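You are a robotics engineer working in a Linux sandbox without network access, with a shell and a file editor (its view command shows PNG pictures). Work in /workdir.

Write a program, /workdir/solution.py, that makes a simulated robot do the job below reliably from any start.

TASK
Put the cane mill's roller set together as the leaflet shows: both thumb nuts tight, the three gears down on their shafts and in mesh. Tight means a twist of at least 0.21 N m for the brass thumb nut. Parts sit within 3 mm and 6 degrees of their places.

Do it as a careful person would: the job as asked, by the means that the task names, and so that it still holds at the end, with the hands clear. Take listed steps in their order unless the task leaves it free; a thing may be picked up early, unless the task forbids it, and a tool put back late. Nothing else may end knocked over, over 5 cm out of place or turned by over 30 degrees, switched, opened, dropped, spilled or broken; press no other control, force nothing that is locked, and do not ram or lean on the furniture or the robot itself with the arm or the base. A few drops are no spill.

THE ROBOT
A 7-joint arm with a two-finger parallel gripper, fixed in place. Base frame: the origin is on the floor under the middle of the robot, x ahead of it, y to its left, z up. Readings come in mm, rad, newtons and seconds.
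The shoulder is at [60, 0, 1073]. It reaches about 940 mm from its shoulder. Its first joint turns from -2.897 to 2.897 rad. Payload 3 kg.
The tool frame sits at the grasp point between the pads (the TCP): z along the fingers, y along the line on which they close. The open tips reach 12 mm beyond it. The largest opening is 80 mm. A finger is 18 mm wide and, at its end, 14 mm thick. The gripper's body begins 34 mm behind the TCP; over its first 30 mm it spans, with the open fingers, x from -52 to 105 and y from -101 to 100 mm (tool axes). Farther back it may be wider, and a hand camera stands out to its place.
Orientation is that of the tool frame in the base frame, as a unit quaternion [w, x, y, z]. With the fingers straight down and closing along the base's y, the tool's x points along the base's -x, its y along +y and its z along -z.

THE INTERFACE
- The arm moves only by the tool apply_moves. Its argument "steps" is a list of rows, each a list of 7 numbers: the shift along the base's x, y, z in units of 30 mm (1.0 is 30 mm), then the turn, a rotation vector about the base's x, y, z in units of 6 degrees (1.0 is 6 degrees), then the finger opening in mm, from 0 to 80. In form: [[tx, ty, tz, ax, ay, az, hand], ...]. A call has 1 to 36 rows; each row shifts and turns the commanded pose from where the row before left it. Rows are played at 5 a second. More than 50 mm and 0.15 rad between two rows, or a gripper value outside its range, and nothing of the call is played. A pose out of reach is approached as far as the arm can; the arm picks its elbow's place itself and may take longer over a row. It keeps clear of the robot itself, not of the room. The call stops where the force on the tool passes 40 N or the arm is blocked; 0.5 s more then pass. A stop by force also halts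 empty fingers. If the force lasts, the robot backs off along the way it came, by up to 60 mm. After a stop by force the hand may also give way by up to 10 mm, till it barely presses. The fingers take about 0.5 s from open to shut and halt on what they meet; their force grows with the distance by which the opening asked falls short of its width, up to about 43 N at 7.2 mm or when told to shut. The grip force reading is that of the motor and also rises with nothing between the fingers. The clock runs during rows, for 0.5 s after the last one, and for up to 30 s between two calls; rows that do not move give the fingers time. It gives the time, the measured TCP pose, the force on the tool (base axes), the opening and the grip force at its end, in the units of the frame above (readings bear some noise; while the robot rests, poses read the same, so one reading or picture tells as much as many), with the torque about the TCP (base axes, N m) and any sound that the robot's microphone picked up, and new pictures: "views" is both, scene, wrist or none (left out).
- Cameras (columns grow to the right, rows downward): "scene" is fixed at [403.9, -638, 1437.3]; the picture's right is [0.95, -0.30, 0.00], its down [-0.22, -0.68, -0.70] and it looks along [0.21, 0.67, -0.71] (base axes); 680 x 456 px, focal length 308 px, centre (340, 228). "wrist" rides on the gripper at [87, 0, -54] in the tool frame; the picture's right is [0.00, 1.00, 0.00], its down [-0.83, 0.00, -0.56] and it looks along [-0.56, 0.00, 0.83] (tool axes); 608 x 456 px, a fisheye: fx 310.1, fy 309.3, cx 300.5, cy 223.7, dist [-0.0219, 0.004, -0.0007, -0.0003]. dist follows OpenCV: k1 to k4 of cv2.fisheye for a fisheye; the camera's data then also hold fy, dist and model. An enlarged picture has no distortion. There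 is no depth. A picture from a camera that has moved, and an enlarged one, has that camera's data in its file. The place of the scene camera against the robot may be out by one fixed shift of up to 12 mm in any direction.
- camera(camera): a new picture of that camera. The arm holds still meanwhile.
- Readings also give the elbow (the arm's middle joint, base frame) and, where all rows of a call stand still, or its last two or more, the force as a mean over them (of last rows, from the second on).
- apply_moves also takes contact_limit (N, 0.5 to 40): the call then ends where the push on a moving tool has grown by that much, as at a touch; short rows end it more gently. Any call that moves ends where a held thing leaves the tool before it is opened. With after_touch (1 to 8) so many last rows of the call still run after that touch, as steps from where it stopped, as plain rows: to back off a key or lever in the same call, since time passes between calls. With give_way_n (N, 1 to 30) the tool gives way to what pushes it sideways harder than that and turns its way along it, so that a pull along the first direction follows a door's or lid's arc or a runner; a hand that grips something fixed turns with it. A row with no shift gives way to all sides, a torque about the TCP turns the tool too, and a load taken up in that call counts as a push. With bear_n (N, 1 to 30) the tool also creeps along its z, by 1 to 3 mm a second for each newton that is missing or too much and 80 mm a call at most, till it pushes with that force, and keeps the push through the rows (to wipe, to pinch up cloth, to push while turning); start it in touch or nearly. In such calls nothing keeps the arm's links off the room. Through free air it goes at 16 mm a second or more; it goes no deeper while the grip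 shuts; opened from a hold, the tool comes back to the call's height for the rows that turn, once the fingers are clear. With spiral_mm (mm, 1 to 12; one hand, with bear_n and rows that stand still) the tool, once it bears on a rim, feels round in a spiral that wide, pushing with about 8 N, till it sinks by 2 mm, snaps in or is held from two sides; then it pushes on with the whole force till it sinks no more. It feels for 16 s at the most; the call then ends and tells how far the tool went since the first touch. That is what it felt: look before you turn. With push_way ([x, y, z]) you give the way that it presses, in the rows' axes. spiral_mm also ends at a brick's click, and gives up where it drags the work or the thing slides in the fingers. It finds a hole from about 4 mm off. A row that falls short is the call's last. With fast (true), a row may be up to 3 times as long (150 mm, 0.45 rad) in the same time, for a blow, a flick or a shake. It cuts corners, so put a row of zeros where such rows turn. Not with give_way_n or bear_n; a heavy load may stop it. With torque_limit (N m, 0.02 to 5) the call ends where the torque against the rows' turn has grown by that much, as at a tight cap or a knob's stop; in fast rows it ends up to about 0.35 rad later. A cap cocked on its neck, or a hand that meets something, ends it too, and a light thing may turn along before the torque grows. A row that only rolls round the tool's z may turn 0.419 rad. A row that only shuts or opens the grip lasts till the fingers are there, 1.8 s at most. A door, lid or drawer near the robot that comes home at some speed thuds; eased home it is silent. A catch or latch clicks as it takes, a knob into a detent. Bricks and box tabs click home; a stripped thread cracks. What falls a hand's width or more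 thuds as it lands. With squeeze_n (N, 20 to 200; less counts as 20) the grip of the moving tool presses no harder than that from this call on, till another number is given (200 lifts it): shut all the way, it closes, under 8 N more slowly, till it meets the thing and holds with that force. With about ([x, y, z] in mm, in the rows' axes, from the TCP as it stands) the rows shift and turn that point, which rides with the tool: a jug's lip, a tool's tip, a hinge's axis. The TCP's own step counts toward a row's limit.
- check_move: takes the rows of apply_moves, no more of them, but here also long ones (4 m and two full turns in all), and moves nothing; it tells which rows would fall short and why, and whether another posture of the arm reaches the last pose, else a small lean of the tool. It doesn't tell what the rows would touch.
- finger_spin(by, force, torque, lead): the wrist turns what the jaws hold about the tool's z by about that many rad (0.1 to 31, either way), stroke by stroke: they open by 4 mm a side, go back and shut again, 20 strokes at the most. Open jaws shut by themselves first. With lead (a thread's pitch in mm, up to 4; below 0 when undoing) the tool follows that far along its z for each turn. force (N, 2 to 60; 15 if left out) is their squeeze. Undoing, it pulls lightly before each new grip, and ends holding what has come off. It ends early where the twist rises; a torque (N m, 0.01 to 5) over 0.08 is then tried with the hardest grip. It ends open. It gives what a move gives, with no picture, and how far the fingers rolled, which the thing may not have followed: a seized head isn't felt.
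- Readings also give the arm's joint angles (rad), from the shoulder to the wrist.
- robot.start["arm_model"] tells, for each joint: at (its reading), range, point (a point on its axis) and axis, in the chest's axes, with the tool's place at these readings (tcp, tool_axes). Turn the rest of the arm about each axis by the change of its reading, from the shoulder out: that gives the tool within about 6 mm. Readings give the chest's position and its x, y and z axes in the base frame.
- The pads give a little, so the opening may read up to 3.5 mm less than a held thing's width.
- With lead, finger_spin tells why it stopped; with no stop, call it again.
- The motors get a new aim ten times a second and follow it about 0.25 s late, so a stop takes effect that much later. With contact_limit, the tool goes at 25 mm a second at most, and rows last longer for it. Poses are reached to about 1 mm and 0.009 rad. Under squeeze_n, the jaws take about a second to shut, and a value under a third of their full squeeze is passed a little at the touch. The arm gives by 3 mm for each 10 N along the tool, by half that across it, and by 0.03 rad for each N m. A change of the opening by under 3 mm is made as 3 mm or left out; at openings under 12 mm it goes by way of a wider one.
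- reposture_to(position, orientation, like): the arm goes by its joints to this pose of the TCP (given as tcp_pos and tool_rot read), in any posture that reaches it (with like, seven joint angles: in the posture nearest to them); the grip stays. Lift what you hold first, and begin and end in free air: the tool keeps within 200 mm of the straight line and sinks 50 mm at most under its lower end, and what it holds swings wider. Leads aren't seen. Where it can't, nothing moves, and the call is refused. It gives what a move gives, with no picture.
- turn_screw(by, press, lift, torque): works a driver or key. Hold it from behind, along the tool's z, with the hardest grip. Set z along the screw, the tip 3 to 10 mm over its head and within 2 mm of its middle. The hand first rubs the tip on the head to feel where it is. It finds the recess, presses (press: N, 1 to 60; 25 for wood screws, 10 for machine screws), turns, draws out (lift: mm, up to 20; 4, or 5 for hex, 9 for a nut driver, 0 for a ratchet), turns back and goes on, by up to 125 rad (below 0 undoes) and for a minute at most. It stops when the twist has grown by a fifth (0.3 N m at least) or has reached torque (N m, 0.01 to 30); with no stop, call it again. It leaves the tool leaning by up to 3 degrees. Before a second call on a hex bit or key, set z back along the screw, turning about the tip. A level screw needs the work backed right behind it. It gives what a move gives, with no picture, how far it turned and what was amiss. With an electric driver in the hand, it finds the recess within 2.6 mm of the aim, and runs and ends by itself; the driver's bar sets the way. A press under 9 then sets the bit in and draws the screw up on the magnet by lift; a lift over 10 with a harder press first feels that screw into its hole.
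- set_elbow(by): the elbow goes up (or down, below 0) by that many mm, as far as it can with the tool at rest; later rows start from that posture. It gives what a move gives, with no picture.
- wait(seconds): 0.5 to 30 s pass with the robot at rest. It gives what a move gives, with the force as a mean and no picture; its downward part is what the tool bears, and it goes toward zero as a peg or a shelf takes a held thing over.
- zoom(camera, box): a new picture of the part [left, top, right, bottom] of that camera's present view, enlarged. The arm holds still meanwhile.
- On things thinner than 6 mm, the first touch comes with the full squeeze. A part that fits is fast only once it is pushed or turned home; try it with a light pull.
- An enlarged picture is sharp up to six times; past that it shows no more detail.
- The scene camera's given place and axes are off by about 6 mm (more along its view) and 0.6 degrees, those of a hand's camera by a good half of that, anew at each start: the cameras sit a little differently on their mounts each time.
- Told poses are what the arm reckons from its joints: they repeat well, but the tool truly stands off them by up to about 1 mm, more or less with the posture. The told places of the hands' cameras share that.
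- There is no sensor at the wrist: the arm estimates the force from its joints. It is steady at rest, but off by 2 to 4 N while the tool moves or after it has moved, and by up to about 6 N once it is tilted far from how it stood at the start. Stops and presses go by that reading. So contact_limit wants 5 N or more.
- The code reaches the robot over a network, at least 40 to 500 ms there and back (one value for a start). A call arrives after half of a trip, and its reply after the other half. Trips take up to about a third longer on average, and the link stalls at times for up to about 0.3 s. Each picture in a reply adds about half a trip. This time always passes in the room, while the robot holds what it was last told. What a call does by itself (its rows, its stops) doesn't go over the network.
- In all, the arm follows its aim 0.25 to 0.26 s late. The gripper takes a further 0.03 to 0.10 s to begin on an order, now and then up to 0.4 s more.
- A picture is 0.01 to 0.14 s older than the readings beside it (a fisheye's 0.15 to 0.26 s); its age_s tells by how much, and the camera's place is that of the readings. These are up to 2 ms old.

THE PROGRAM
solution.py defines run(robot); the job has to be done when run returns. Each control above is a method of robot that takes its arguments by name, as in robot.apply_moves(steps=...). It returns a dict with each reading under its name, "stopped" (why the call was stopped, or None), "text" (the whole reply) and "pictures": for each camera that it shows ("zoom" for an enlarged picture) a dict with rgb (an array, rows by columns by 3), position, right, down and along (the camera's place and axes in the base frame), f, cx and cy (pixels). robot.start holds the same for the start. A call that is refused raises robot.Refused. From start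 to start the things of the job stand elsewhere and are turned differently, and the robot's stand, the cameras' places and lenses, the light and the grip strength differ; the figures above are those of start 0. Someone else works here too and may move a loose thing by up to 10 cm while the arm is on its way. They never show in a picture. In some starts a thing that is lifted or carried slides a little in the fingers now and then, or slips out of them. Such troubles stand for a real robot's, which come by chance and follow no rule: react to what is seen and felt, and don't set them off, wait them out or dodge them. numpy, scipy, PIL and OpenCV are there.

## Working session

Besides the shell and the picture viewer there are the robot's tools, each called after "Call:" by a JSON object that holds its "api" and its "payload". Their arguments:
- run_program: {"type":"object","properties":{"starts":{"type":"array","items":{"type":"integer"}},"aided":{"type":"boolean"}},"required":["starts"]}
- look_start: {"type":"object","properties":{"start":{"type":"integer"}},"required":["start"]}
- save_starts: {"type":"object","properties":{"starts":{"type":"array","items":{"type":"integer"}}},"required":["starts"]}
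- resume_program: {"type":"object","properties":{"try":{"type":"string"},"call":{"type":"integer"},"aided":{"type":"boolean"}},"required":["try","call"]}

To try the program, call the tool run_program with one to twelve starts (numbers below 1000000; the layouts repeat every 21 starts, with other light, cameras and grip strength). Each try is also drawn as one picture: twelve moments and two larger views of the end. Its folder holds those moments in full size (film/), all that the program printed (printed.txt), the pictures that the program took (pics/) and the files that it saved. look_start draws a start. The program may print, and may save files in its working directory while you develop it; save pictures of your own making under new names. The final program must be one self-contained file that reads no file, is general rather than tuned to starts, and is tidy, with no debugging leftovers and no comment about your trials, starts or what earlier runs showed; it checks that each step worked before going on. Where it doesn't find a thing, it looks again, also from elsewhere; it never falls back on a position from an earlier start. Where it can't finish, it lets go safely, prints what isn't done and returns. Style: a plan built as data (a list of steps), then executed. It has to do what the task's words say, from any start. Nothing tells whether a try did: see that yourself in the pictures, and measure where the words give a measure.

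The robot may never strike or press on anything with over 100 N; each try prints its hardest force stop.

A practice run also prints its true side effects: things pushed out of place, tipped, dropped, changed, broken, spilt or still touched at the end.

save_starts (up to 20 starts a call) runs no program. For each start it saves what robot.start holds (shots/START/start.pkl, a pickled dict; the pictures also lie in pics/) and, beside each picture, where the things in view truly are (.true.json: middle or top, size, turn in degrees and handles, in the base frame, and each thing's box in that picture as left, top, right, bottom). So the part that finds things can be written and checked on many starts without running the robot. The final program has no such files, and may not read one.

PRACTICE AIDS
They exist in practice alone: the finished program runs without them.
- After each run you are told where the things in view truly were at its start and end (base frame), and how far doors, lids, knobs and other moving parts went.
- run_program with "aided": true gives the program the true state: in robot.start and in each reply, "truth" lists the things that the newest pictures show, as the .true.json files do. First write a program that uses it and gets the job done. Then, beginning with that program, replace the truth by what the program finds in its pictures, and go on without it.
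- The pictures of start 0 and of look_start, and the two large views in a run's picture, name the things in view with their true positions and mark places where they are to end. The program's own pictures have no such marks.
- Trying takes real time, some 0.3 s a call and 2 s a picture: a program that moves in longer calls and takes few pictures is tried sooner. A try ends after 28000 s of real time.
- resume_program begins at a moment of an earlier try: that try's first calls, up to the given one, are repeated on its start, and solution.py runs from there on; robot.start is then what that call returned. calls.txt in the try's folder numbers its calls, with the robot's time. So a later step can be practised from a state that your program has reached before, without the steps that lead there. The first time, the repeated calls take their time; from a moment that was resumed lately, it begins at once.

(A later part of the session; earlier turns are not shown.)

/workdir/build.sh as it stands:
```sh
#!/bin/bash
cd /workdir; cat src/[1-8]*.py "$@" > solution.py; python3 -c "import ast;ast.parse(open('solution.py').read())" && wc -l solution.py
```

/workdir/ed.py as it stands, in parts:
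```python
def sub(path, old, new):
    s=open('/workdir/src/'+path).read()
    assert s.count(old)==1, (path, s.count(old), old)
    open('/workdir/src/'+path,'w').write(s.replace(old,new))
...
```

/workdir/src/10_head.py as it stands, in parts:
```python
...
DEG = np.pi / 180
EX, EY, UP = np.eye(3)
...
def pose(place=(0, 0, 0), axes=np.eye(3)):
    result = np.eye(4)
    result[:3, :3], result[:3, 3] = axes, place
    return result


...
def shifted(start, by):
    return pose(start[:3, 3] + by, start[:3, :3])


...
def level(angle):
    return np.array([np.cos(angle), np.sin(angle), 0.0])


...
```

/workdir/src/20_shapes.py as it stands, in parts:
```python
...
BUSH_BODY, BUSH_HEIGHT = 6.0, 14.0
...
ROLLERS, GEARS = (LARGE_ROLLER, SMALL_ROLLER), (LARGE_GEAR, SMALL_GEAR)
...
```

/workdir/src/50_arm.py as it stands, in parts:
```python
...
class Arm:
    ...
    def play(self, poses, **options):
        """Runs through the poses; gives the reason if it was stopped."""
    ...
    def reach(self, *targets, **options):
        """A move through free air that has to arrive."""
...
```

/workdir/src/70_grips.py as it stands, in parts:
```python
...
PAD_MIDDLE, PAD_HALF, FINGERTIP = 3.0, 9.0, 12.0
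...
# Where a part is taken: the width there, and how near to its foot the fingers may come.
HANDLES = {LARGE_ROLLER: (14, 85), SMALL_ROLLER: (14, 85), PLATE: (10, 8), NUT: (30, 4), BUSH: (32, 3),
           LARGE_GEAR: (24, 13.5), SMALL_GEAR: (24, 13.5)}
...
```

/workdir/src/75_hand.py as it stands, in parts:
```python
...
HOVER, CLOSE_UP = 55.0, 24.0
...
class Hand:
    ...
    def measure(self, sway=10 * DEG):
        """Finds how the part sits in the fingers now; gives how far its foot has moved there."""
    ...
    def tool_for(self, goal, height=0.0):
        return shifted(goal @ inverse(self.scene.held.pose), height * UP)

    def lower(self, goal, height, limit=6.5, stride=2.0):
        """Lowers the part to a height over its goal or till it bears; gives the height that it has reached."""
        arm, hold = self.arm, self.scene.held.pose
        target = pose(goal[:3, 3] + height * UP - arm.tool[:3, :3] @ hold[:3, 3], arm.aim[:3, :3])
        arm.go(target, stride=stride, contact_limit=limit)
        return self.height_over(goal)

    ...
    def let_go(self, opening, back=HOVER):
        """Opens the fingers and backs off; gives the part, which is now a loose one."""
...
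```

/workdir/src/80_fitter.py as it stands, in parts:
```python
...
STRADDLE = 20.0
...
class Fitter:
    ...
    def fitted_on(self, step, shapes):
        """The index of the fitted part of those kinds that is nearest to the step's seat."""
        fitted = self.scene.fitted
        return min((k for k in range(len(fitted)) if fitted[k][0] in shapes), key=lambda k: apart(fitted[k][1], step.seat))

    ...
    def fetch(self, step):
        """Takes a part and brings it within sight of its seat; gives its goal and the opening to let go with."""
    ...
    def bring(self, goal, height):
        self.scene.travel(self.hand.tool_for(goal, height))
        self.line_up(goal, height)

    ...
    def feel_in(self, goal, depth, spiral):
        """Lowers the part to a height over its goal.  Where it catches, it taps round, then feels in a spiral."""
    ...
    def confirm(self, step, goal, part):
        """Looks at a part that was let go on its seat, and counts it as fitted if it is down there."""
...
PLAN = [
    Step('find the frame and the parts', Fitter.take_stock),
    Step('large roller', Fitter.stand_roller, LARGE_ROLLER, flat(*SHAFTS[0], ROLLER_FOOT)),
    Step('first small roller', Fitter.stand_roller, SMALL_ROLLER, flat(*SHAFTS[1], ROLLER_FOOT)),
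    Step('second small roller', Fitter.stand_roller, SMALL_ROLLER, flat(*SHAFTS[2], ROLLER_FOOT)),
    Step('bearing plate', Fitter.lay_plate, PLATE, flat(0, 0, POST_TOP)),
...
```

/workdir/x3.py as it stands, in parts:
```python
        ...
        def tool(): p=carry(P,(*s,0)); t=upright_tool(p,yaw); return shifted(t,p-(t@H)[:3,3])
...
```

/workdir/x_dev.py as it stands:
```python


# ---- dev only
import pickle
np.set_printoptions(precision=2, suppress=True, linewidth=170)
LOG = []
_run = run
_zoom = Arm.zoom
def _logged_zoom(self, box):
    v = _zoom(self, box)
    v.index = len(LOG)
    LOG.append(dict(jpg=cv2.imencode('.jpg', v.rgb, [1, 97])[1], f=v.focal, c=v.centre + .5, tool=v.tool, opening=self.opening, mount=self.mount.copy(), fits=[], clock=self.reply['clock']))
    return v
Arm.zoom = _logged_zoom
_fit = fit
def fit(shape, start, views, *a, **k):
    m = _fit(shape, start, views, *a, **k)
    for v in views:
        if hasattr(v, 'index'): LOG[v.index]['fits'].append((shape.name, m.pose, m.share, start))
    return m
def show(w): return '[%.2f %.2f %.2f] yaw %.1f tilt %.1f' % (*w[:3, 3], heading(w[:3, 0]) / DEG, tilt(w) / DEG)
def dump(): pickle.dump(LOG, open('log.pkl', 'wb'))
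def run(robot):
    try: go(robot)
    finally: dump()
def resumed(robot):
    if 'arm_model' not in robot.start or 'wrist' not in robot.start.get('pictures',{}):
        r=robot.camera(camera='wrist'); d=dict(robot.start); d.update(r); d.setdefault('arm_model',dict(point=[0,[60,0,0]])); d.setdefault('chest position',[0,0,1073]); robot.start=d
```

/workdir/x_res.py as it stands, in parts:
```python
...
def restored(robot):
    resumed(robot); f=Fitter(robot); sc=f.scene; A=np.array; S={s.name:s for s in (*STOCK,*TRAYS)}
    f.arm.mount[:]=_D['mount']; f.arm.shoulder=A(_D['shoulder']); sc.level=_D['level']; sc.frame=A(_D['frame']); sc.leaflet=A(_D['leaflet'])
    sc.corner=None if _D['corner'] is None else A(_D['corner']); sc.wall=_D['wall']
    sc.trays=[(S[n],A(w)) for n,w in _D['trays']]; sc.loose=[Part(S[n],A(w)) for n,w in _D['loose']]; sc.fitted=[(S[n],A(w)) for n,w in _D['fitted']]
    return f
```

```bash
cd /workdir && sed -n 1,269p src/20_shapes.py
```

```text
# ---------------------------------------------------------------- the parts' shapes

class Shape:
    """The edges and solids of a thing, in its own axes."""

    def __init__(self, name, period=None):
        self.name, self.period = name, period
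        self.points = np.zeros((0, 3))
        self.tangents = np.zeros((0, 3))
        self.tubes, self.outlined, self.toothed, self.boxes, self.patches = [], [], [], [], []
        self.grain = None

    def add(self, points, tangents):
        self.points = np.vstack([self.points, points])
        self.tangents = np.vstack([self.tangents, unit(np.asarray(tangents, float))])
        return self

    def ring(self, radius, z, count, at=(0, 0)):
        angle = np.arange(count) * 2 * np.pi / count
        cos, sin = np.cos(angle), np.sin(angle)
        return self.add(np.c_[at[0] + radius * cos, at[1] + radius * sin, np.full(count, z)],
                        np.c_[-sin, cos, np.zeros(count)])

    def line(self, start, end, count):
        start, end = np.array(start, float), np.array(end, float)
        share = (np.arange(count) + 1) / (count + 1)
        return self.add(start + np.outer(share, end - start), np.tile(end - start, (count, 1)))

    def rectangle(self, half_x, half_y, z, counts, at=(0, 0)):
        x, y = at
        for side in (-1, 1):
            self.line((x - half_x, y + side * half_y, z), (x + half_x, y + side * half_y, z), counts[0])
            self.line((x + side * half_x, y - half_y, z), (x + side * half_x, y + half_y, z), counts[1])
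        return self

    def tube(self, radius, low, high, outline=0, at=(0, 0)):
        self.tubes.append((np.array(at, float), radius, low, high))
        if outline:
            self.outlined.append((np.array(at, float), radius, np.linspace(low, high, outline + 2)[1:-1]))
        return self

    def box(self, low, high):
        self.boxes.append((np.array(low, float), np.array(high, float)))
        return self

    def patch(self, colour, xs, ys, zs):
        self.patches.append((colour, np.array(list(itertools.product(xs, ys, zs)), float)))
        return self

    def round_patch(self, colour, radius, z, middles=((0, 0),)):
        points = [(*at, z) + radius * level(angle) for at in middles for angle in np.arange(8) * np.pi / 4]
        self.patches.append((colour, np.array(points)))
        return self

    def hides(self, points, eye, slack=-0.45):
        """Which points the solids hide from the eye, both in the shape's axes."""
        ray = eye - points
        ray = np.where(np.abs(ray) < 1e-6, 1e-6, ray)
        hidden = np.zeros(len(points), bool)
        for low, high in self.boxes:
            a, b = (low - slack - points) / ray, (high + slack - points) / ray
            hidden |= np.maximum(np.minimum(a, b).max(1), 0) < np.minimum(np.maximum(a, b).min(1), 1)
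        square = (ray[:, :2] ** 2).sum(1)
        for at, radius, low, high in self.tubes:
            offset = points[:, :2] - at
            middle = -(offset * ray[:, :2]).sum(1) / square
            half = np.sqrt(np.maximum(middle ** 2 - ((offset ** 2).sum(1) - (radius + slack) ** 2) / square, 0))
            a, b = (low - slack - points[:, 2]) / ray[:, 2], (high + slack - points[:, 2]) / ray[:, 2]
            enter = np.maximum(np.maximum(middle - half, np.minimum(a, b)), 0)
            hidden |= enter < np.minimum(np.minimum(middle + half, np.maximum(a, b)), 1)
        return hidden

    def gap(self, points):
        """Distance of points, in the shape's axes, from its solids."""
        gaps = [np.linalg.norm(np.maximum(np.maximum(low - points, points - high), 0), axis=1)
                for low, high in self.boxes]
        for at, radius, low, high in self.tubes + self.toothed:
            across = np.linalg.norm(points[:, :2] - at, axis=1) - radius
            along = np.maximum(low - points[:, 2], points[:, 2] - high)
            gaps.append(np.hypot(np.maximum(across, 0), np.maximum(along, 0)))
        return np.min(gaps, axis=0)

    def cloud(self):
        return self.skin(8)

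    def middle(self):
        return (self.cloud.min(0) + self.cloud.max(0)) / 2

    def size(self):
        """How far the solids reach from the middle."""
        return float(np.linalg.norm(self.cloud - self.middle, axis=1).max())

    def skin(self, spacing):
        """Points all over the solids."""
        def steps(low, high):
            return np.linspace(low, high, int(np.ceil((high - low) / spacing)) + 1)
        clouds = []
        for low, high in self.boxes:
            grid = np.array(list(itertools.product(*map(steps, low, high))))
            clouds.append(grid[((grid == low) | (grid == high)).any(1)])
        for at, radius, low, high in self.tubes + self.toothed:
            rim = [radius * level(arc / radius) for arc in steps(0, 2 * np.pi * radius)]
            clouds += [np.add(rim, (*at, z)) for z in steps(low, high)]
        return np.vstack(clouds)

    def edges(self, where, eye):
        """The edge points and their directions that show from the eye, in the base frame."""
        eye = carry(inverse(where), eye)
        points, tangents = [self.points], [self.tangents]
        for at, radius, heights in self.outlined:
            toward = eye[:2] - at
            if np.linalg.norm(toward) > 1.3 * radius:
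                spread = np.arccos(radius / np.linalg.norm(toward))
                for side in (-spread, spread):
                    rim = at + radius * level(heading(toward) + side)[:2]
                    points.append(np.c_[np.tile(rim, (len(heights), 1)), heights])
                    tangents.append(np.tile(UP, (len(heights), 1)))
        points, tangents = np.vstack(points), np.vstack(tangents)
        shown = ~self.hides(points, eye)
        return carry(where, points[shown]), tangents[shown] @ where[:3, :3].T


# The frame's axes: x through its posts, z = 0 on the table.
POSTS = ((90, 0), (-90, 0))
SHAFTS = ((0, 20), (36, -16), (-36, -16))
BASE_TOP, BEARING_TOP, POST_TOP, STUD_TOP = 20.0, 33.0, 108.2, 121.2
ROLLER_FOOT = 22.3
JOURNAL, BARREL_TOP, ROUND_TOP, ROLLER_LENGTH = 12.0, 81.0, 101.0, 119.0
PLATE_THICK, TAB_Y, TAB_TOP = 6.0, -49.0, 30.0
BUSH_BODY, BUSH_HEIGHT = 6.0, 14.0
NUT_HEIGHT = 17.5
GEAR_THICK, GEAR_HEIGHT = 12.0, 22.0
TRAY_FLOOR, TRAY_RIM = 4.0, 16.0


def frame_shape():
    shape = Shape('frame', 2 * np.pi).box((-110, -60, 0), (110, 62, BASE_TOP))
    for at in SHAFTS:
        shape.ring(13.9, BEARING_TOP - 0.2, 36, at).ring(7.45, BEARING_TOP, 20, at)
        shape.tube(14, BASE_TOP, BEARING_TOP - 0.2, at=at)
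    for at in POSTS:
        shape.ring(9, POST_TOP, 28, at).tube(9, BASE_TOP, POST_TOP, 8, at)
        shape.ring(3.1, STUD_TOP, 10, at).tube(3.8, POST_TOP, STUD_TOP - 0.8, at=at)
    return shape.patch('green', span(102, 34), (-52, 54), [BASE_TOP]).round_patch('brass', 11, BEARING_TOP, SHAFTS)


def roller_shape(name, radius, rim, fluted):
    shape = Shape(name, np.pi / 2)
    shape.radius, shape.grain = radius, Shape('barrel').tube(radius - 0.4, JOURNAL, BARREL_TOP)
    for z in np.linspace(JOURNAL + 7, BARREL_TOP - 7, 8):
        shape.grain.ring(radius - 0.8, z, 15)
    if fluted:
        shape.grain.tangents[:] = UP
    shape.tube(radius - 0.4, JOURNAL, BARREL_TOP, 16).ring(rim, BARREL_TOP, 48).ring(rim, JOURNAL, 32)
    shape.tube(7, 0, JOURNAL, 3).ring(6.7, 0, 12)
    shape.tube(7, BARREL_TOP, ROUND_TOP, 6).ring(7, ROUND_TOP, 12)
    shape.box((-5, -5, ROUND_TOP), (5, 5, ROLLER_LENGTH - 1.5))
    shape.rectangle(3.45, 3.45, ROLLER_LENGTH, (3, 3)).rectangle(5, 5, ROLLER_LENGTH - 1.5, (4, 4))
    for x, y in itertools.product((-5, 5), repeat=2):
        shape.line((x, y, ROUND_TOP), (x, y, ROLLER_LENGTH - 1.5), 5)
    return shape


def plate_shape():
    shape = Shape('bearing plate', 2 * np.pi)
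    shape.box((-108, -54, 0), (108, 50, PLATE_THICK)).box((-18, -54, PLATE_THICK), (18, -44, TAB_TOP))
    shape.rectangle(107.85, 51.8, PLATE_THICK, (26, 13), (0, -2)).rectangle(18, 5, TAB_TOP - 0.4, (6, 2), (0, TAB_Y))
    for at in SHAFTS:
        shape.ring(11.9, PLATE_THICK, 28, at)
    for at in POSTS:
        shape.ring(4.6, PLATE_THICK, 18, at)
    return shape.patch('green', span(100, 25), (-38, 42), [PLATE_THICK])


def bush_shape():
    shape = Shape('bush').tube(11.5, 0, BUSH_BODY, 2).tube(16, BUSH_BODY, BUSH_HEIGHT - 0.4, 4)
    shape.round_patch('brass', 11, BUSH_HEIGHT / 2)
    return shape.ring(15.8, BUSH_HEIGHT - 0.1, 44).ring(7.85, BUSH_HEIGHT, 28).ring(15.9, BUSH_BODY + 0.1, 36)


def nut_shape():
    shape = Shape('thumb nut').tube(10, 0, 5).tube(14.8, 5, NUT_HEIGHT - 0.5, 5)
    shape.round_patch('brass', 9, NUT_HEIGHT / 2)
    return shape.ring(14.0, NUT_HEIGHT, 56).ring(14.6, 5.2, 24)


def gear_shape(name, teeth, root, tip):
    shape = Shape(name, np.pi / 2)
    shape.teeth, shape.toothed = teeth, [(np.zeros(2), tip, 0, GEAR_THICK)]
    shape.round_patch('dark', root - 2, GEAR_THICK)
    shape.tube(root, 0, GEAR_THICK).tube(12, GEAR_THICK, GEAR_HEIGHT - 0.6).ring(11.5, GEAR_HEIGHT, 24)
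    shape.rectangle(5.43, 5.43, GEAR_HEIGHT, (6, 6))
    top = GEAR_THICK * UP
    for angle in np.arange(teeth) * 2 * np.pi / teeth:
        out, side, between = level(angle), level(angle + np.pi / 2), angle + np.pi / teeth
        shape.add([tip * out + top, root * level(between) + top], [side, level(between + np.pi / 2)])
        for flank in (-side, side):
            shape.add([(root + 2.5) * out + 2.45 * flank + top, (tip - 1.5) * out + 1.55 * flank + top],
                      [out, out - 0.4 * flank])
    return shape


def tray_shape(name, rings=(), rails=()):
    shape = Shape(name, 2 * np.pi)
    for side in (-1, 1):
        shape.line((-125, side * 154.5, 15), (125, side * 154.5, 15), 28)
        shape.line((side * 139.5, -140, 15), (side * 139.5, 140, 15), 30)
        shape.box((-139, side * 152 - 2.5, 0), (139, side * 152 + 2.5, TRAY_RIM - 1))
        shape.box((side * 137 - 2.5, -154, 0), (side * 137 + 2.5, 154, TRAY_RIM - 1))
    for at in rings:
        shape.tube(19.5, TRAY_FLOOR, 17, at=at).ring(19.3, 17, 20, at).ring(8, 17, 10, at)
    for x in rails:
        shape.box((x - 5, 20, TRAY_FLOOR), (x + 5, 120, TRAY_RIM)).rectangle(5, 50, TRAY_RIM, (2, 20), (x, 70))
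    shape.grain = shape
    return shape


def leaflet_shape():
    """The leaflet in the axes of its lower edge, with y leading behind it."""
    shape = Shape('leaflet', 2 * np.pi).line((-210, 0, 1), (210, 0, 1), 40)
    for x in (-210, 210):
        shape.line((x, 0, 1), (x, 134, 265), 24)
    for low in range(0, 265, 14):
        shape.box((-210, low * 134 / 265 + 1, low), (210, 195, low + 14))
    return shape


def corner_shape():
    """The table's front corner at the wall: x runs along the front edge to the right, y to the back."""
    shape = Shape('table corner', 2 * np.pi).line((0, 0, 0), (700, 0, 0), 50).line((0, 0, 0), (0, 450, 0), 60)
    return shape.patch('red', [0], span(200, 50) + 150, (15, 40))


@functools.cache
def finger_shape(opening):
    """Both fingers in the tool's axes, with the edges of their tips that face the camera."""
    shape = Shape('fingers')
    for side in (-1, 1):
        inner, seam, outer = side * (opening / 2 + np.array([0, 9.3, 14]))
        shape.line((9, inner, 9.3), (9, outer, 9.3), 14).line((9, seam, -6), (9, seam, 9), 8)
        for half, near, far, back, front in ((9, 0, 14, -7, 12), (10.5, 2, 19, -18, -7), (10.5, 7, 27, -36, -18)):
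            near, far = sorted((side * (opening / 2 + near), side * (opening / 2 + far)))
            shape.box((-half, near, back), (half, far, front))
    return shape


FRAME, PLATE, BUSH, NUT = frame_shape(), plate_shape(), bush_shape(), nut_shape()
LEAFLET, CORNER = leaflet_shape(), corner_shape()
TRAYS = (tray_shape('roller tray', rings=((-60, 75), (60, 90), (60, -20))), tray_shape('gear tray', rails=(-65, 65)))
TRAY_BOTTOM = Shape('tray bottom').box((-138, -153, 0), (138, 153, TRAY_FLOOR))
LARGE_ROLLER = roller_shape('large roller', 27.0, 26.2, fluted=True)
SMALL_ROLLER = roller_shape('small roller', 21.0, 20.3, fluted=False)
LARGE_GEAR = gear_shape('large gear', 16, 24.5, 32.3)
SMALL_GEAR = gear_shape('small gear', 12, 17.2, 25.0)
ROLLERS, GEARS = (LARGE_ROLLER, SMALL_ROLLER), (LARGE_GEAR, SMALL_GEAR)
PALM = Shape('palm').box((-21, -103, -105), (21, 103, -34))
HAND = Shape('hand').box((-23, -105, -105), (23, 105, -32)).box((-54, -19, -82), (-23, 19, -40))
HAND.box((23, -18, -96), (108, 18, -33)).tube(90, -140, -102).tube(60, -260, -140)
HAND_SKIN = HAND.skin(8)


@functools.cache
def finger_skin(opening):
    return finger_shape(opening).skin(4)
```

```bash
cd /workdir && python3 - <<'E'
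from ed import *
sub('70_grips.py',"BUSH: (32, 3)","BUSH: (32, 5)")
E
cat > x10.py <<'E'
def go(robot):
    f=restored(robot); sc,arm,hand=f.scene,f.arm,f.hand; step=PLAN[_K+1]
    out=open('trace.txt','w')
    def tell(*a): print(*a,file=out,flush=True)
    goal,opening=f.fetch(step)
    shaft = sc.frame @ sc.fitted[f.fitted_on(step, ROLLERS)][1]
    over = pose((*shaft[:2, 3], goal[2, 3]), goal[:3, :3])
    f.bring(over,33); f.feel_in(over,16,spiral=6); hand.lower(over,4)
    def xyz(): return (arm.tool@sc.held.pose-goal)[:3,3]
    n=0
    for r in (0.8,1.3):
      for a in range(0,360,45):
        g=shifted(goal,r*level(a*DEG))
        hand.lower(g,3); h=hand.lower(g,-4.5); msg='r%.1f a%d %s F%s'%(r,a,xyz(),arm.force)
        if h>-2:
            t=arm.reply['clock']; n+=1
            if n%2:
                arm.play([arm.aim]*2,bear_n=10,spiral_mm=2.5,push_way=[0,0,-1])
                msg+=' SPIRAL %s | %s'%(xyz(),[l[:150] for l in arm.reply['text'].split('\n') if 'spiral' in l or 'felt' in l or 'sank' in l])
            else:
                base=shifted(hand.tool_for(goal,h),-1.5*UP); base[:3,:3]=arm.aim[:3,:3]
                st=arm.play([shifted(base,1.5*level(k*np.pi/4)) for k in range(9)]+[base],contact_limit=18)
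                msg+=' CIRCLE %s %s'%(xyz(),(st or '')[:20])
            hand.lower(goal,-4.5); msg+=' then %s F%s dt%.0f'%(xyz(),arm.force,arm.reply['clock']-t)
        hand.lower(goal,4,limit=15); msg+=' up %.1f'%xyz()[2]
        tell(msg)
    hand.measure(); tell('held',sc.held.pose[:3,3])
    for r,a in itertools.product((1.3,2),range(0,360,90)):
        g=shifted(goal,r*level(a*DEG)); hand.lower(g,3); h=hand.lower(g,-4.5)
        if h>-1.2: break
        hand.lower(goal,4,limit=15)
    tell('left at',xyz())
    part=hand.let_go(opening,BUSH_HEIGHT+4)
    seat=sc.frame@step.seat
    home=pose(seat[:3,3]+(BUSH_HEIGHT+FINGERTIP)*UP,arm.aim[:3,:3])
    arm.reach(shifted(home,10*UP),opening=STRADDLE,stride=10)
    arm.go(shifted(home,-13*UP),stride=1.5,contact_limit=12); tell('touch',(arm.tool-home)[:3,3])
    for k in range(3):
        arm.play([arm.aim]*2,bear_n=26,spiral_mm=2.5,push_way=[0,0,-1]); tell('tip spiral',(arm.tool-home)[:3,3],arm.force,arm.reply['text'][:300].replace('\n',' / '))
        arm.go(shifted(home,10*UP)); arm.go(shifted(home,-13*UP),stride=1.5,contact_limit=12); tell('touch',(arm.tool-home)[:3,3])
    arm.reach(shifted(home,HOVER*UP),stride=15); f.confirm(step,seat,part)
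E
cat ed.py; ./build.sh x_dev.py x_log.py x_res.py x10.py
```

```text
def sub(path, old, new):
    s=open('/workdir/src/'+path).read()
    assert s.count(old)==1, (path, s.count(old), old)
    open('/workdir/src/'+path,'w').write(s.replace(old,new))
def cut(path, start, end, new):
    s=open('/workdir/src/'+path).read()
    assert s.count(start)==1, (path, s.count(start), start)
    a=s.index(start); b=s.index(end,a) if end else len(s)
    open('/workdir/src/'+path,'w').write(s[:a]+new+s[b:])
2063 solution.py
```

Call:
{"api": "resume_program", "payload": {"try": "035_start69", "call": 370}}

```text
start 69: the program ran to its end; ended at 822 s after 110 calls; force stops 0; side effects: none; picture: runs/036_start69/film.png
truly, at the start (base frame, mm): cane mill frame middle [405.0, 544.0, 800.0], turned 147.0 degrees; large mill roller middle [89.0, 507.0, 803.0], turned 145.0 degrees; brass bush middle [654.0, 139.0, 747.0], turned -128.0 degrees; large gear middle [469.0, 186.0, 755.0], turned -45.0 degrees; small mill roller middle [136.0, 831.0, 803.0], turned 122.0 degrees; brass bush middle [520.0, 237.0, 751.0], turned 45.0 degrees; small gear middle [407.0, 248.0, 755.0], turned -28.0 degrees; small mill roller middle [93.0, 671.0, 803.0], turned -64.0 degrees; brass bush middle [570.0, 199.0, 751.0], turned -84.0 degrees; small gear middle [531.0, 124.0, 755.0], turned -11.0 degrees; bearing plate middle [593.0, 333.0, 771.0], turned -63.0 degrees; brass thumb nut middle [195.0, 683.0, 753.0], turned -1.0 degrees; brass thumb nut middle [-13.0, 619.0, 753.0], turned 138.0 degrees; gear tray middle [541.0, 258.0, 748.0], turned -45.0 degrees; roller tray middle [123.0, 665.0, 748.0], turned -45.0 degrees
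truly, at the end (base frame, mm): cane mill frame middle [404.0, 543.0, 800.0], turned 146.0 degrees; large mill roller middle [394.0, 527.0, 822.0], turned 116.0 degrees; brass bush middle [394.0, 528.0, 856.0], turned -23.0 degrees; large gear middle [469.0, 186.0, 755.0], turned -45.0 degrees; small mill roller middle [444.0, 537.0, 822.0], turned 86.0 degrees; brass bush middle [384.0, 578.0, 856.0], turned 131.0 degrees; small gear middle [407.0, 248.0, 755.0], turned -28.0 degrees; small mill roller middle [384.0, 578.0, 822.0], turned -90.0 degrees; brass bush middle [570.0, 199.0, 751.0], turned -84.0 degrees; small gear middle [531.0, 124.0, 755.0], turned -11.0 degrees; bearing plate middle [406.0, 546.0, 863.0], turned 146.0 degrees; brass thumb nut middle [330.0, 594.0, 863.0], turned 48.0 degrees; brass thumb nut middle [480.0, 494.0, 863.0], turned -81.0 degrees; leaflet middle [585.0, 693.0, 873.0], turned -35.0 degrees; roller tray middle [123.0, 665.0, 748.0], turned -45.0 degrees; gear tray middle [541.0, 258.0, 748.0], turned -45.0 degrees
```

```bash
cd /workdir && cat runs/036_start69/trace.txt | cut -c1-330; tail -5 runs/036_start69/log.txt | cut -c1-200
```

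```text
r0.8 a0 [ 0.54  0.14 -0.98] F[-1.   0.4  1. ] SPIRAL [ 0.29 -0.7  -1.28] | ['stopped in row 2: it sank and bears again, or is held from two sides; the commanded pose is now the measured one'] then [ 0.29 -0.6  -1.28] F[-0.4  1.4  1.8] dt8 up 4.4
r0.8 a45 [ 0.69 -0.4  -1.28] F[-1.4  0.8  1.6] CIRCLE [ 0.19  1.1  -2.88]  then [ 0.19  1.1  -3.08] F[-1.2  0.5  3.2] dt4 up 4.2
r0.8 a90 [-0.01  1.2  -0.88] F[-0.2  0.4 -0.4] SPIRAL [ 0.56 -1.7  -4.28] | [] then [ 0.85 -0.91 -3.98] F[1.3 0.2 6.1] dt18 up 1.2
r0.8 a135 [-1.02 -0.02 -0.08] F[ 0.8  0.9 -0.2] CIRCLE [-0.39 -0.66 -1.68]  then [-0.22 -0.62 -3.98] F[-0.1  0.   1.2] dt4 up 3.4
r0.8 a180 [-1.02 -0.02 -0.28] F[-0.3  0.   0.6] SPIRAL [ 1.19 -1.68 -4.28] | ['stopped in row 2: it sank and bears again, or is held from two sides; the commanded pose is now the measured one'] then [ 0.19 -0.48 -4.08] F[ 0.2 -0.1  0.3] dt10 up 4.3
r0.8 a225 [-0.19 -0.62 -4.28] F[1.1 0.4 1.7] up 3.7
r0.8 a270 [ 0.19 -1.08 -4.18] F[-0.5  1.5  1. ] up 3.9
r0.8 a315 [ 0.79 -0.78 -4.28] F[-0.5  0.6  2.7] up 3.3
r1.3 a0 [ 1.89  0.12 -4.28] F[-1.7  0.3  2.5] up 3.6
r1.3 a45 [ 1.09  0.32 -4.08] F[-1.8  0.9  0.7] up 3.3
r1.3 a90 [ 0.18  0.89 -1.08] F[-1.5  0.2  0.4] CIRCLE [ 0.31 -0.32 -1.88]  then [ 0.41 -0.12 -4.28] F[ 1.5 -1.7  0.6] dt4 up 4.0
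r1.3 a135 [-1.01  0.92 -0.78] F[-0.8 -1.   0. ] SPIRAL [ 1.16  0.62 -3.88] | ['stopped in row 2: it sank and bears again, or is held from two sides; the commanded pose is now the measured one'] then [ 1.14  0.66 -3.98] F[ 0.7 -1.8  3.7] dt8 up 4.0
r1.3 a180 [-0.6   0.34 -1.38] F[ 0.5 -0.7  1.8] CIRCLE [ 0.09 -0.49 -2.98]  then [ 0.13 -0.37 -3.48] F[ 1.8 -2.9  1.5] dt4 up 4.7
r1.3 a225 [-1.31 -0.09 -1.38] F[-0.2  0.6  1. ] SPIRAL [ 1.15  0.58 -1.68] | ['stopped in row 2: it sank and bears again, or is held from two sides; the commanded pose is now the measured one'] then [ 0.56 -0.18 -4.28] F[ 3.7 -1.2  1. ] dt6 up 4.0
r1.3 a270 [-0.77 -0.07 -1.48] F[ 0.2 -0.5  0.5] CIRCLE [ 0.36 -0.58 -3.58]  then [ 0.37 -0.45 -4.08] F[0.7 0.1 1.6] dt4 up 4.0
r1.3 a315 [ 0.96 -0.78 -4.08] F[-0.9  0.7  0.4] up 3.9
held [-1.98 -0.05 15.66]
left at [ 0.79 -0.64  1.07]
touch [0.68 0.86 1.33]
tip spiral [-0.72 -0.44  1.33] [ 1.3 -1.7  8.7] clock: 785.6 / tcp_pos: [382.8, 577.5, 875.2] / tool_rot: [0.001, 0.954, -0.3, 0.001] / contact_force: [1.3, -1.7, 8.7] / mean force: [-0.52, -0.09, 8.1] / moment: [0.19, -0.1, -0.04] / opening: 20.5 / finger_force: 0.0 / joint angles: [0.635, 0.644, 0.482, 1.752, -0.384, 0.843, -1
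touch [-1.42  0.16  1.53]
tip spiral [-2.02 -0.24  1.33] [ 3.6 -0.5 10. ] clock: 806.1 / tcp_pos: [381.5, 577.7, 875.2] / tool_rot: [0.006, 0.959, -0.285, 0.001] / contact_force: [3.6, -0.5, 10.0] / mean force: [0.79, 0.52, 8.43] / moment: [0.05, -0.09, -0.06] / opening: 20.5 / finger_force: 0.1 / joint angles: [0.628, 0.649, 0.494, 1.745, -0.394, 0.857,
touch [-3.32  0.96  1.43]
tip spiral [-8.72  4.86  1.43] [-2.2  0.   9.7] clock: 815.5 / tcp_pos: [374.8, 582.8, 875.3] / tool_rot: [0.005, 0.958, -0.286, -0.005] / contact_force: [-2.2, 0.0, 9.7] / mean force: [0.38, 0.34, 7.95] / moment: [-0.01, -0.06, -0.06] / opening: 20.1 / finger_force: 0.1 / joint angles: [0.632, 0.656, 0.503, 1.74, -0.387, 0.86, 
touch [ 0.88 -0.94  1.43]
t806 v7 play {'bear_n': 26, 'spiral_mm': 2.5, 'push_way': [0, 0, -1]} [381.5 577.7 875.2] F[ 3.6 -0.5 10. ] op20.5 g0  
t809 v7 play {'contact_limit': 12} [380.2 578.9 875.3] F[-0.4  1.6  0.1] op20.5 g0  TOUCH
t815 v7 play {'bear_n': 26, 'spiral_mm': 2.5, 'push_way': [0, 0, -1]} [374.8 582.8 875.3] F[-2.2  0.   9.7] op20.1 g0  
t818 v7 play {'contact_limit': 12} [384.4 577.  875.3] F[ 0.2  1.8 -0.4] op20.5 g0  TOUCH
t821 v8 confirm [0.07 0.08 0.02] tilt 0.0 m0.86
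```

```bash
cd /workdir
grep -h -B1 "squeeze_n': 200" runs/03[45]_start*/log.txt | grep squeeze | sed -E 's/.* op([0-9.]+) .*/\1/' | awk '{printf "%.0f\n",$1*2}' | sort -n | uniq -c | awk '{printf "%s:%s ",$2/2,$1}'; echo; grep -h "measure" runs/03[45]_start*/log.txt | grep -v remeasure | awk '{for(i=1;i<=NF;i++) if($i=="moved" && $(i+1)>2.5) print}' | cut -c1-100 | head -50
```

```text
9.5:2 10:17 13:1 13.5:57 14:19 24:15 24.5:21 25:1 28.5:22 29:69 29.5:34 30:2 30.5:16 31:29 31.5:12 34:1 41.5:10 
t225 v37 measure [ 13.94   0.03 -10.42] slant 131.2 moved 7.27 m0.00,0.83
t262 v41 measure [81.12 -0.03 52.59] slant 59.0 moved 52.15 m0.19,0.65
t267 v42 measure [75.65 -0.09 60.9 ] slant 52.8 moved 9.96 m0.40,0.63
t272 v44 measure [-18.05  -0.05  96.71] slant -12.0 moved 100.30 m0.21,0.67
t272 v44 measure [-18.05  -0.05  96.71] slant -12.0 moved 100.30 m
t867 v100 measure [ 1.89 -0.14 17.09] slant 5.4 moved 2.51 m0.48,0.63
t123 v21 measure [-33.63  -0.02  93.54] slant -19.0 moved 110.19 m0.00,0.68
t126 v22 measure [-31.3   0.   94.6] slant -17.4 moved 2.55 m0.51,0.67
t130 v23 measure [  4.83  -0.05 100.56] slant 5.9 moved 36.63 m0.34,0.60
t247 v43 measure [-59.02  -0.06  78.52] slant -37.2 moved 84.15 m0.21,0.71
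t251 v44 measure [-55.66   0.04  81.33] slant -34.5 moved 4.38 m0.50,0.70
t255 v45 measure [12.03  0.06 97.02] slant 6.5 moved 69.49 m0.28,0.63
t119 v24 measure [ -0.48   0.1  102.83] slant -0.1 moved 4.88 m0.54,0.54
t216 v43 measure [63.5  -0.05 76.02] slant 40.4 moved 80.43 m0.13,0.60
t221 v44 measure [57.25 -0.19 80.93] slant 36.1 moved 7.94 m0.38,0.65
t225 v45 measure [-12.75  -0.25 100.88] slant -7.7 moved 72.78 m0.09,0.61
t228 v46 measure [-17.22  -0.09  98.73] slant -11.1 moved 4.97 m0.49,0.63
t685 v99 measure [ 0.39  0.01 16.3 ] slant 0.2 moved 3.68 m0.83,0.86
t746 v111 measure [ 3.85 -0.04 16.86] slant 5.5 moved 4.86 m0.48,0.77
t782 v120 measure [-0.56 -0.13 15.09] slant -0.1 moved 4.61 m0.86,0.85
t856 v133 measure [ 3.69 -0.03 16.98] slant 5.6 moved 4.80 m0.48,0.80
t916 v146 measure [ 3.63 -0.06 17.17] slant 5.9 moved 4.44 m0.50,0.78
t920 v147 measure [ 3.9  -0.1  19.92] slant 5.9 moved 2.76 m0.82,0.81
t427 v77 measure [-70.4    0.    69.71] slant -44.7 moved 72.37 m0.34,0.73
t431 v78 measure [-66.72  -0.03  71.61] slant -42.5 moved 4.15 m0.59,0.81
t437 v80 measure [ 5.    0.04 96.57] slant 6.3 moved 75.93 m0.31,0.64
t437 v80 measure [ 5.    0.04 96.57] slant 6.3 moved 75.93 m
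t711 v109 measure [ 5.62 -0.34 15.42] slant 10.8 moved 6.04 m0.44,0.78
t126 v21 measure [-33.44  -0.01  92.88] slant -18.1 moved 109.50 m0.00,0.65
t134 v23 measure [ 3.13 -0.1  98.42] slant 4.9 moved 37.05 m0.35,0.66
t183 v32 measure [-51.62   0.18  86.61] slant -30.0 moved 94.78 m0.14,0.73
t188 v33 measure [-47.91   0.12  88.59] slant -27.5 moved 4.21 m0.51,0.73
t192 v34 measure [ 7.65  0.11 99.23] slant 7.1 moved 56.57 m0.28,0.63
t282 v50 measure [52.61 -0.13 84.11] slant 31.3 moved 92.13 m0.16,0.66
t286 v51 measure [48.03 -0.23 86.83] slant 28.1 moved 5.33 m0.49,0.70
t290 v52 measure [-3.24 -0.17 98.85] slant -3.9 moved 52.66 m0.18,0.76
t137 v21 measure [-37.24  -0.02  89.77] slant -21.4 moved 104.46 m0.36,0.66
t145 v23 measure [ 3.72 -0.21 97.67] slant 5.3 moved 41.77 m0.37,0.55
t159 v26 measure [  4.14  -0.17 102.28] slant 5.3 moved 4.71 m0.58,0.57
t172 v29 measure [  4.41  -0.2  105.15] slant 5.3 moved 2.89 m0.45,0.48
t172 v29 measure [  4.41  -0.2  105.15] slant 5.3 moved 2.89 m
t240 v45 measure [62.23 -0.19 77.61] slant 39.1 moved 81.40 m0.10,0.65
t243 v46 measure [57.88 -0.25 81.04] slant 35.9 moved 5.54 m0.44,0.61
t247 v47 measure [-10.51  -0.18  99.15] slant -8.0 moved 70.75 m0.13,0.72
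t184 v26 measure [-36.43   0.08  91.39] slant -20.5 moved 106.48 m0.36,0.68
t188 v27 measure [-29.72   0.18  94.13] slant -16.1 moved 7.25 m0.42,0.69
t191 v28 measure [-1.99  0.29 99.2 ] slant 1.6 moved 28.19 m0.40,0.62
t219 v41 measure [94.91  0.07 17.11] slant 81.5 moved 14.52 m0.32,0.64
t222 v42 measure [90.11  0.08 31.51] slant 73.2 moved 15.17 m0.46,0.61
t227 v44 measure [-14.12   0.24  97.65] slant -9.2 moved 123.45 m0.17,0.61
```

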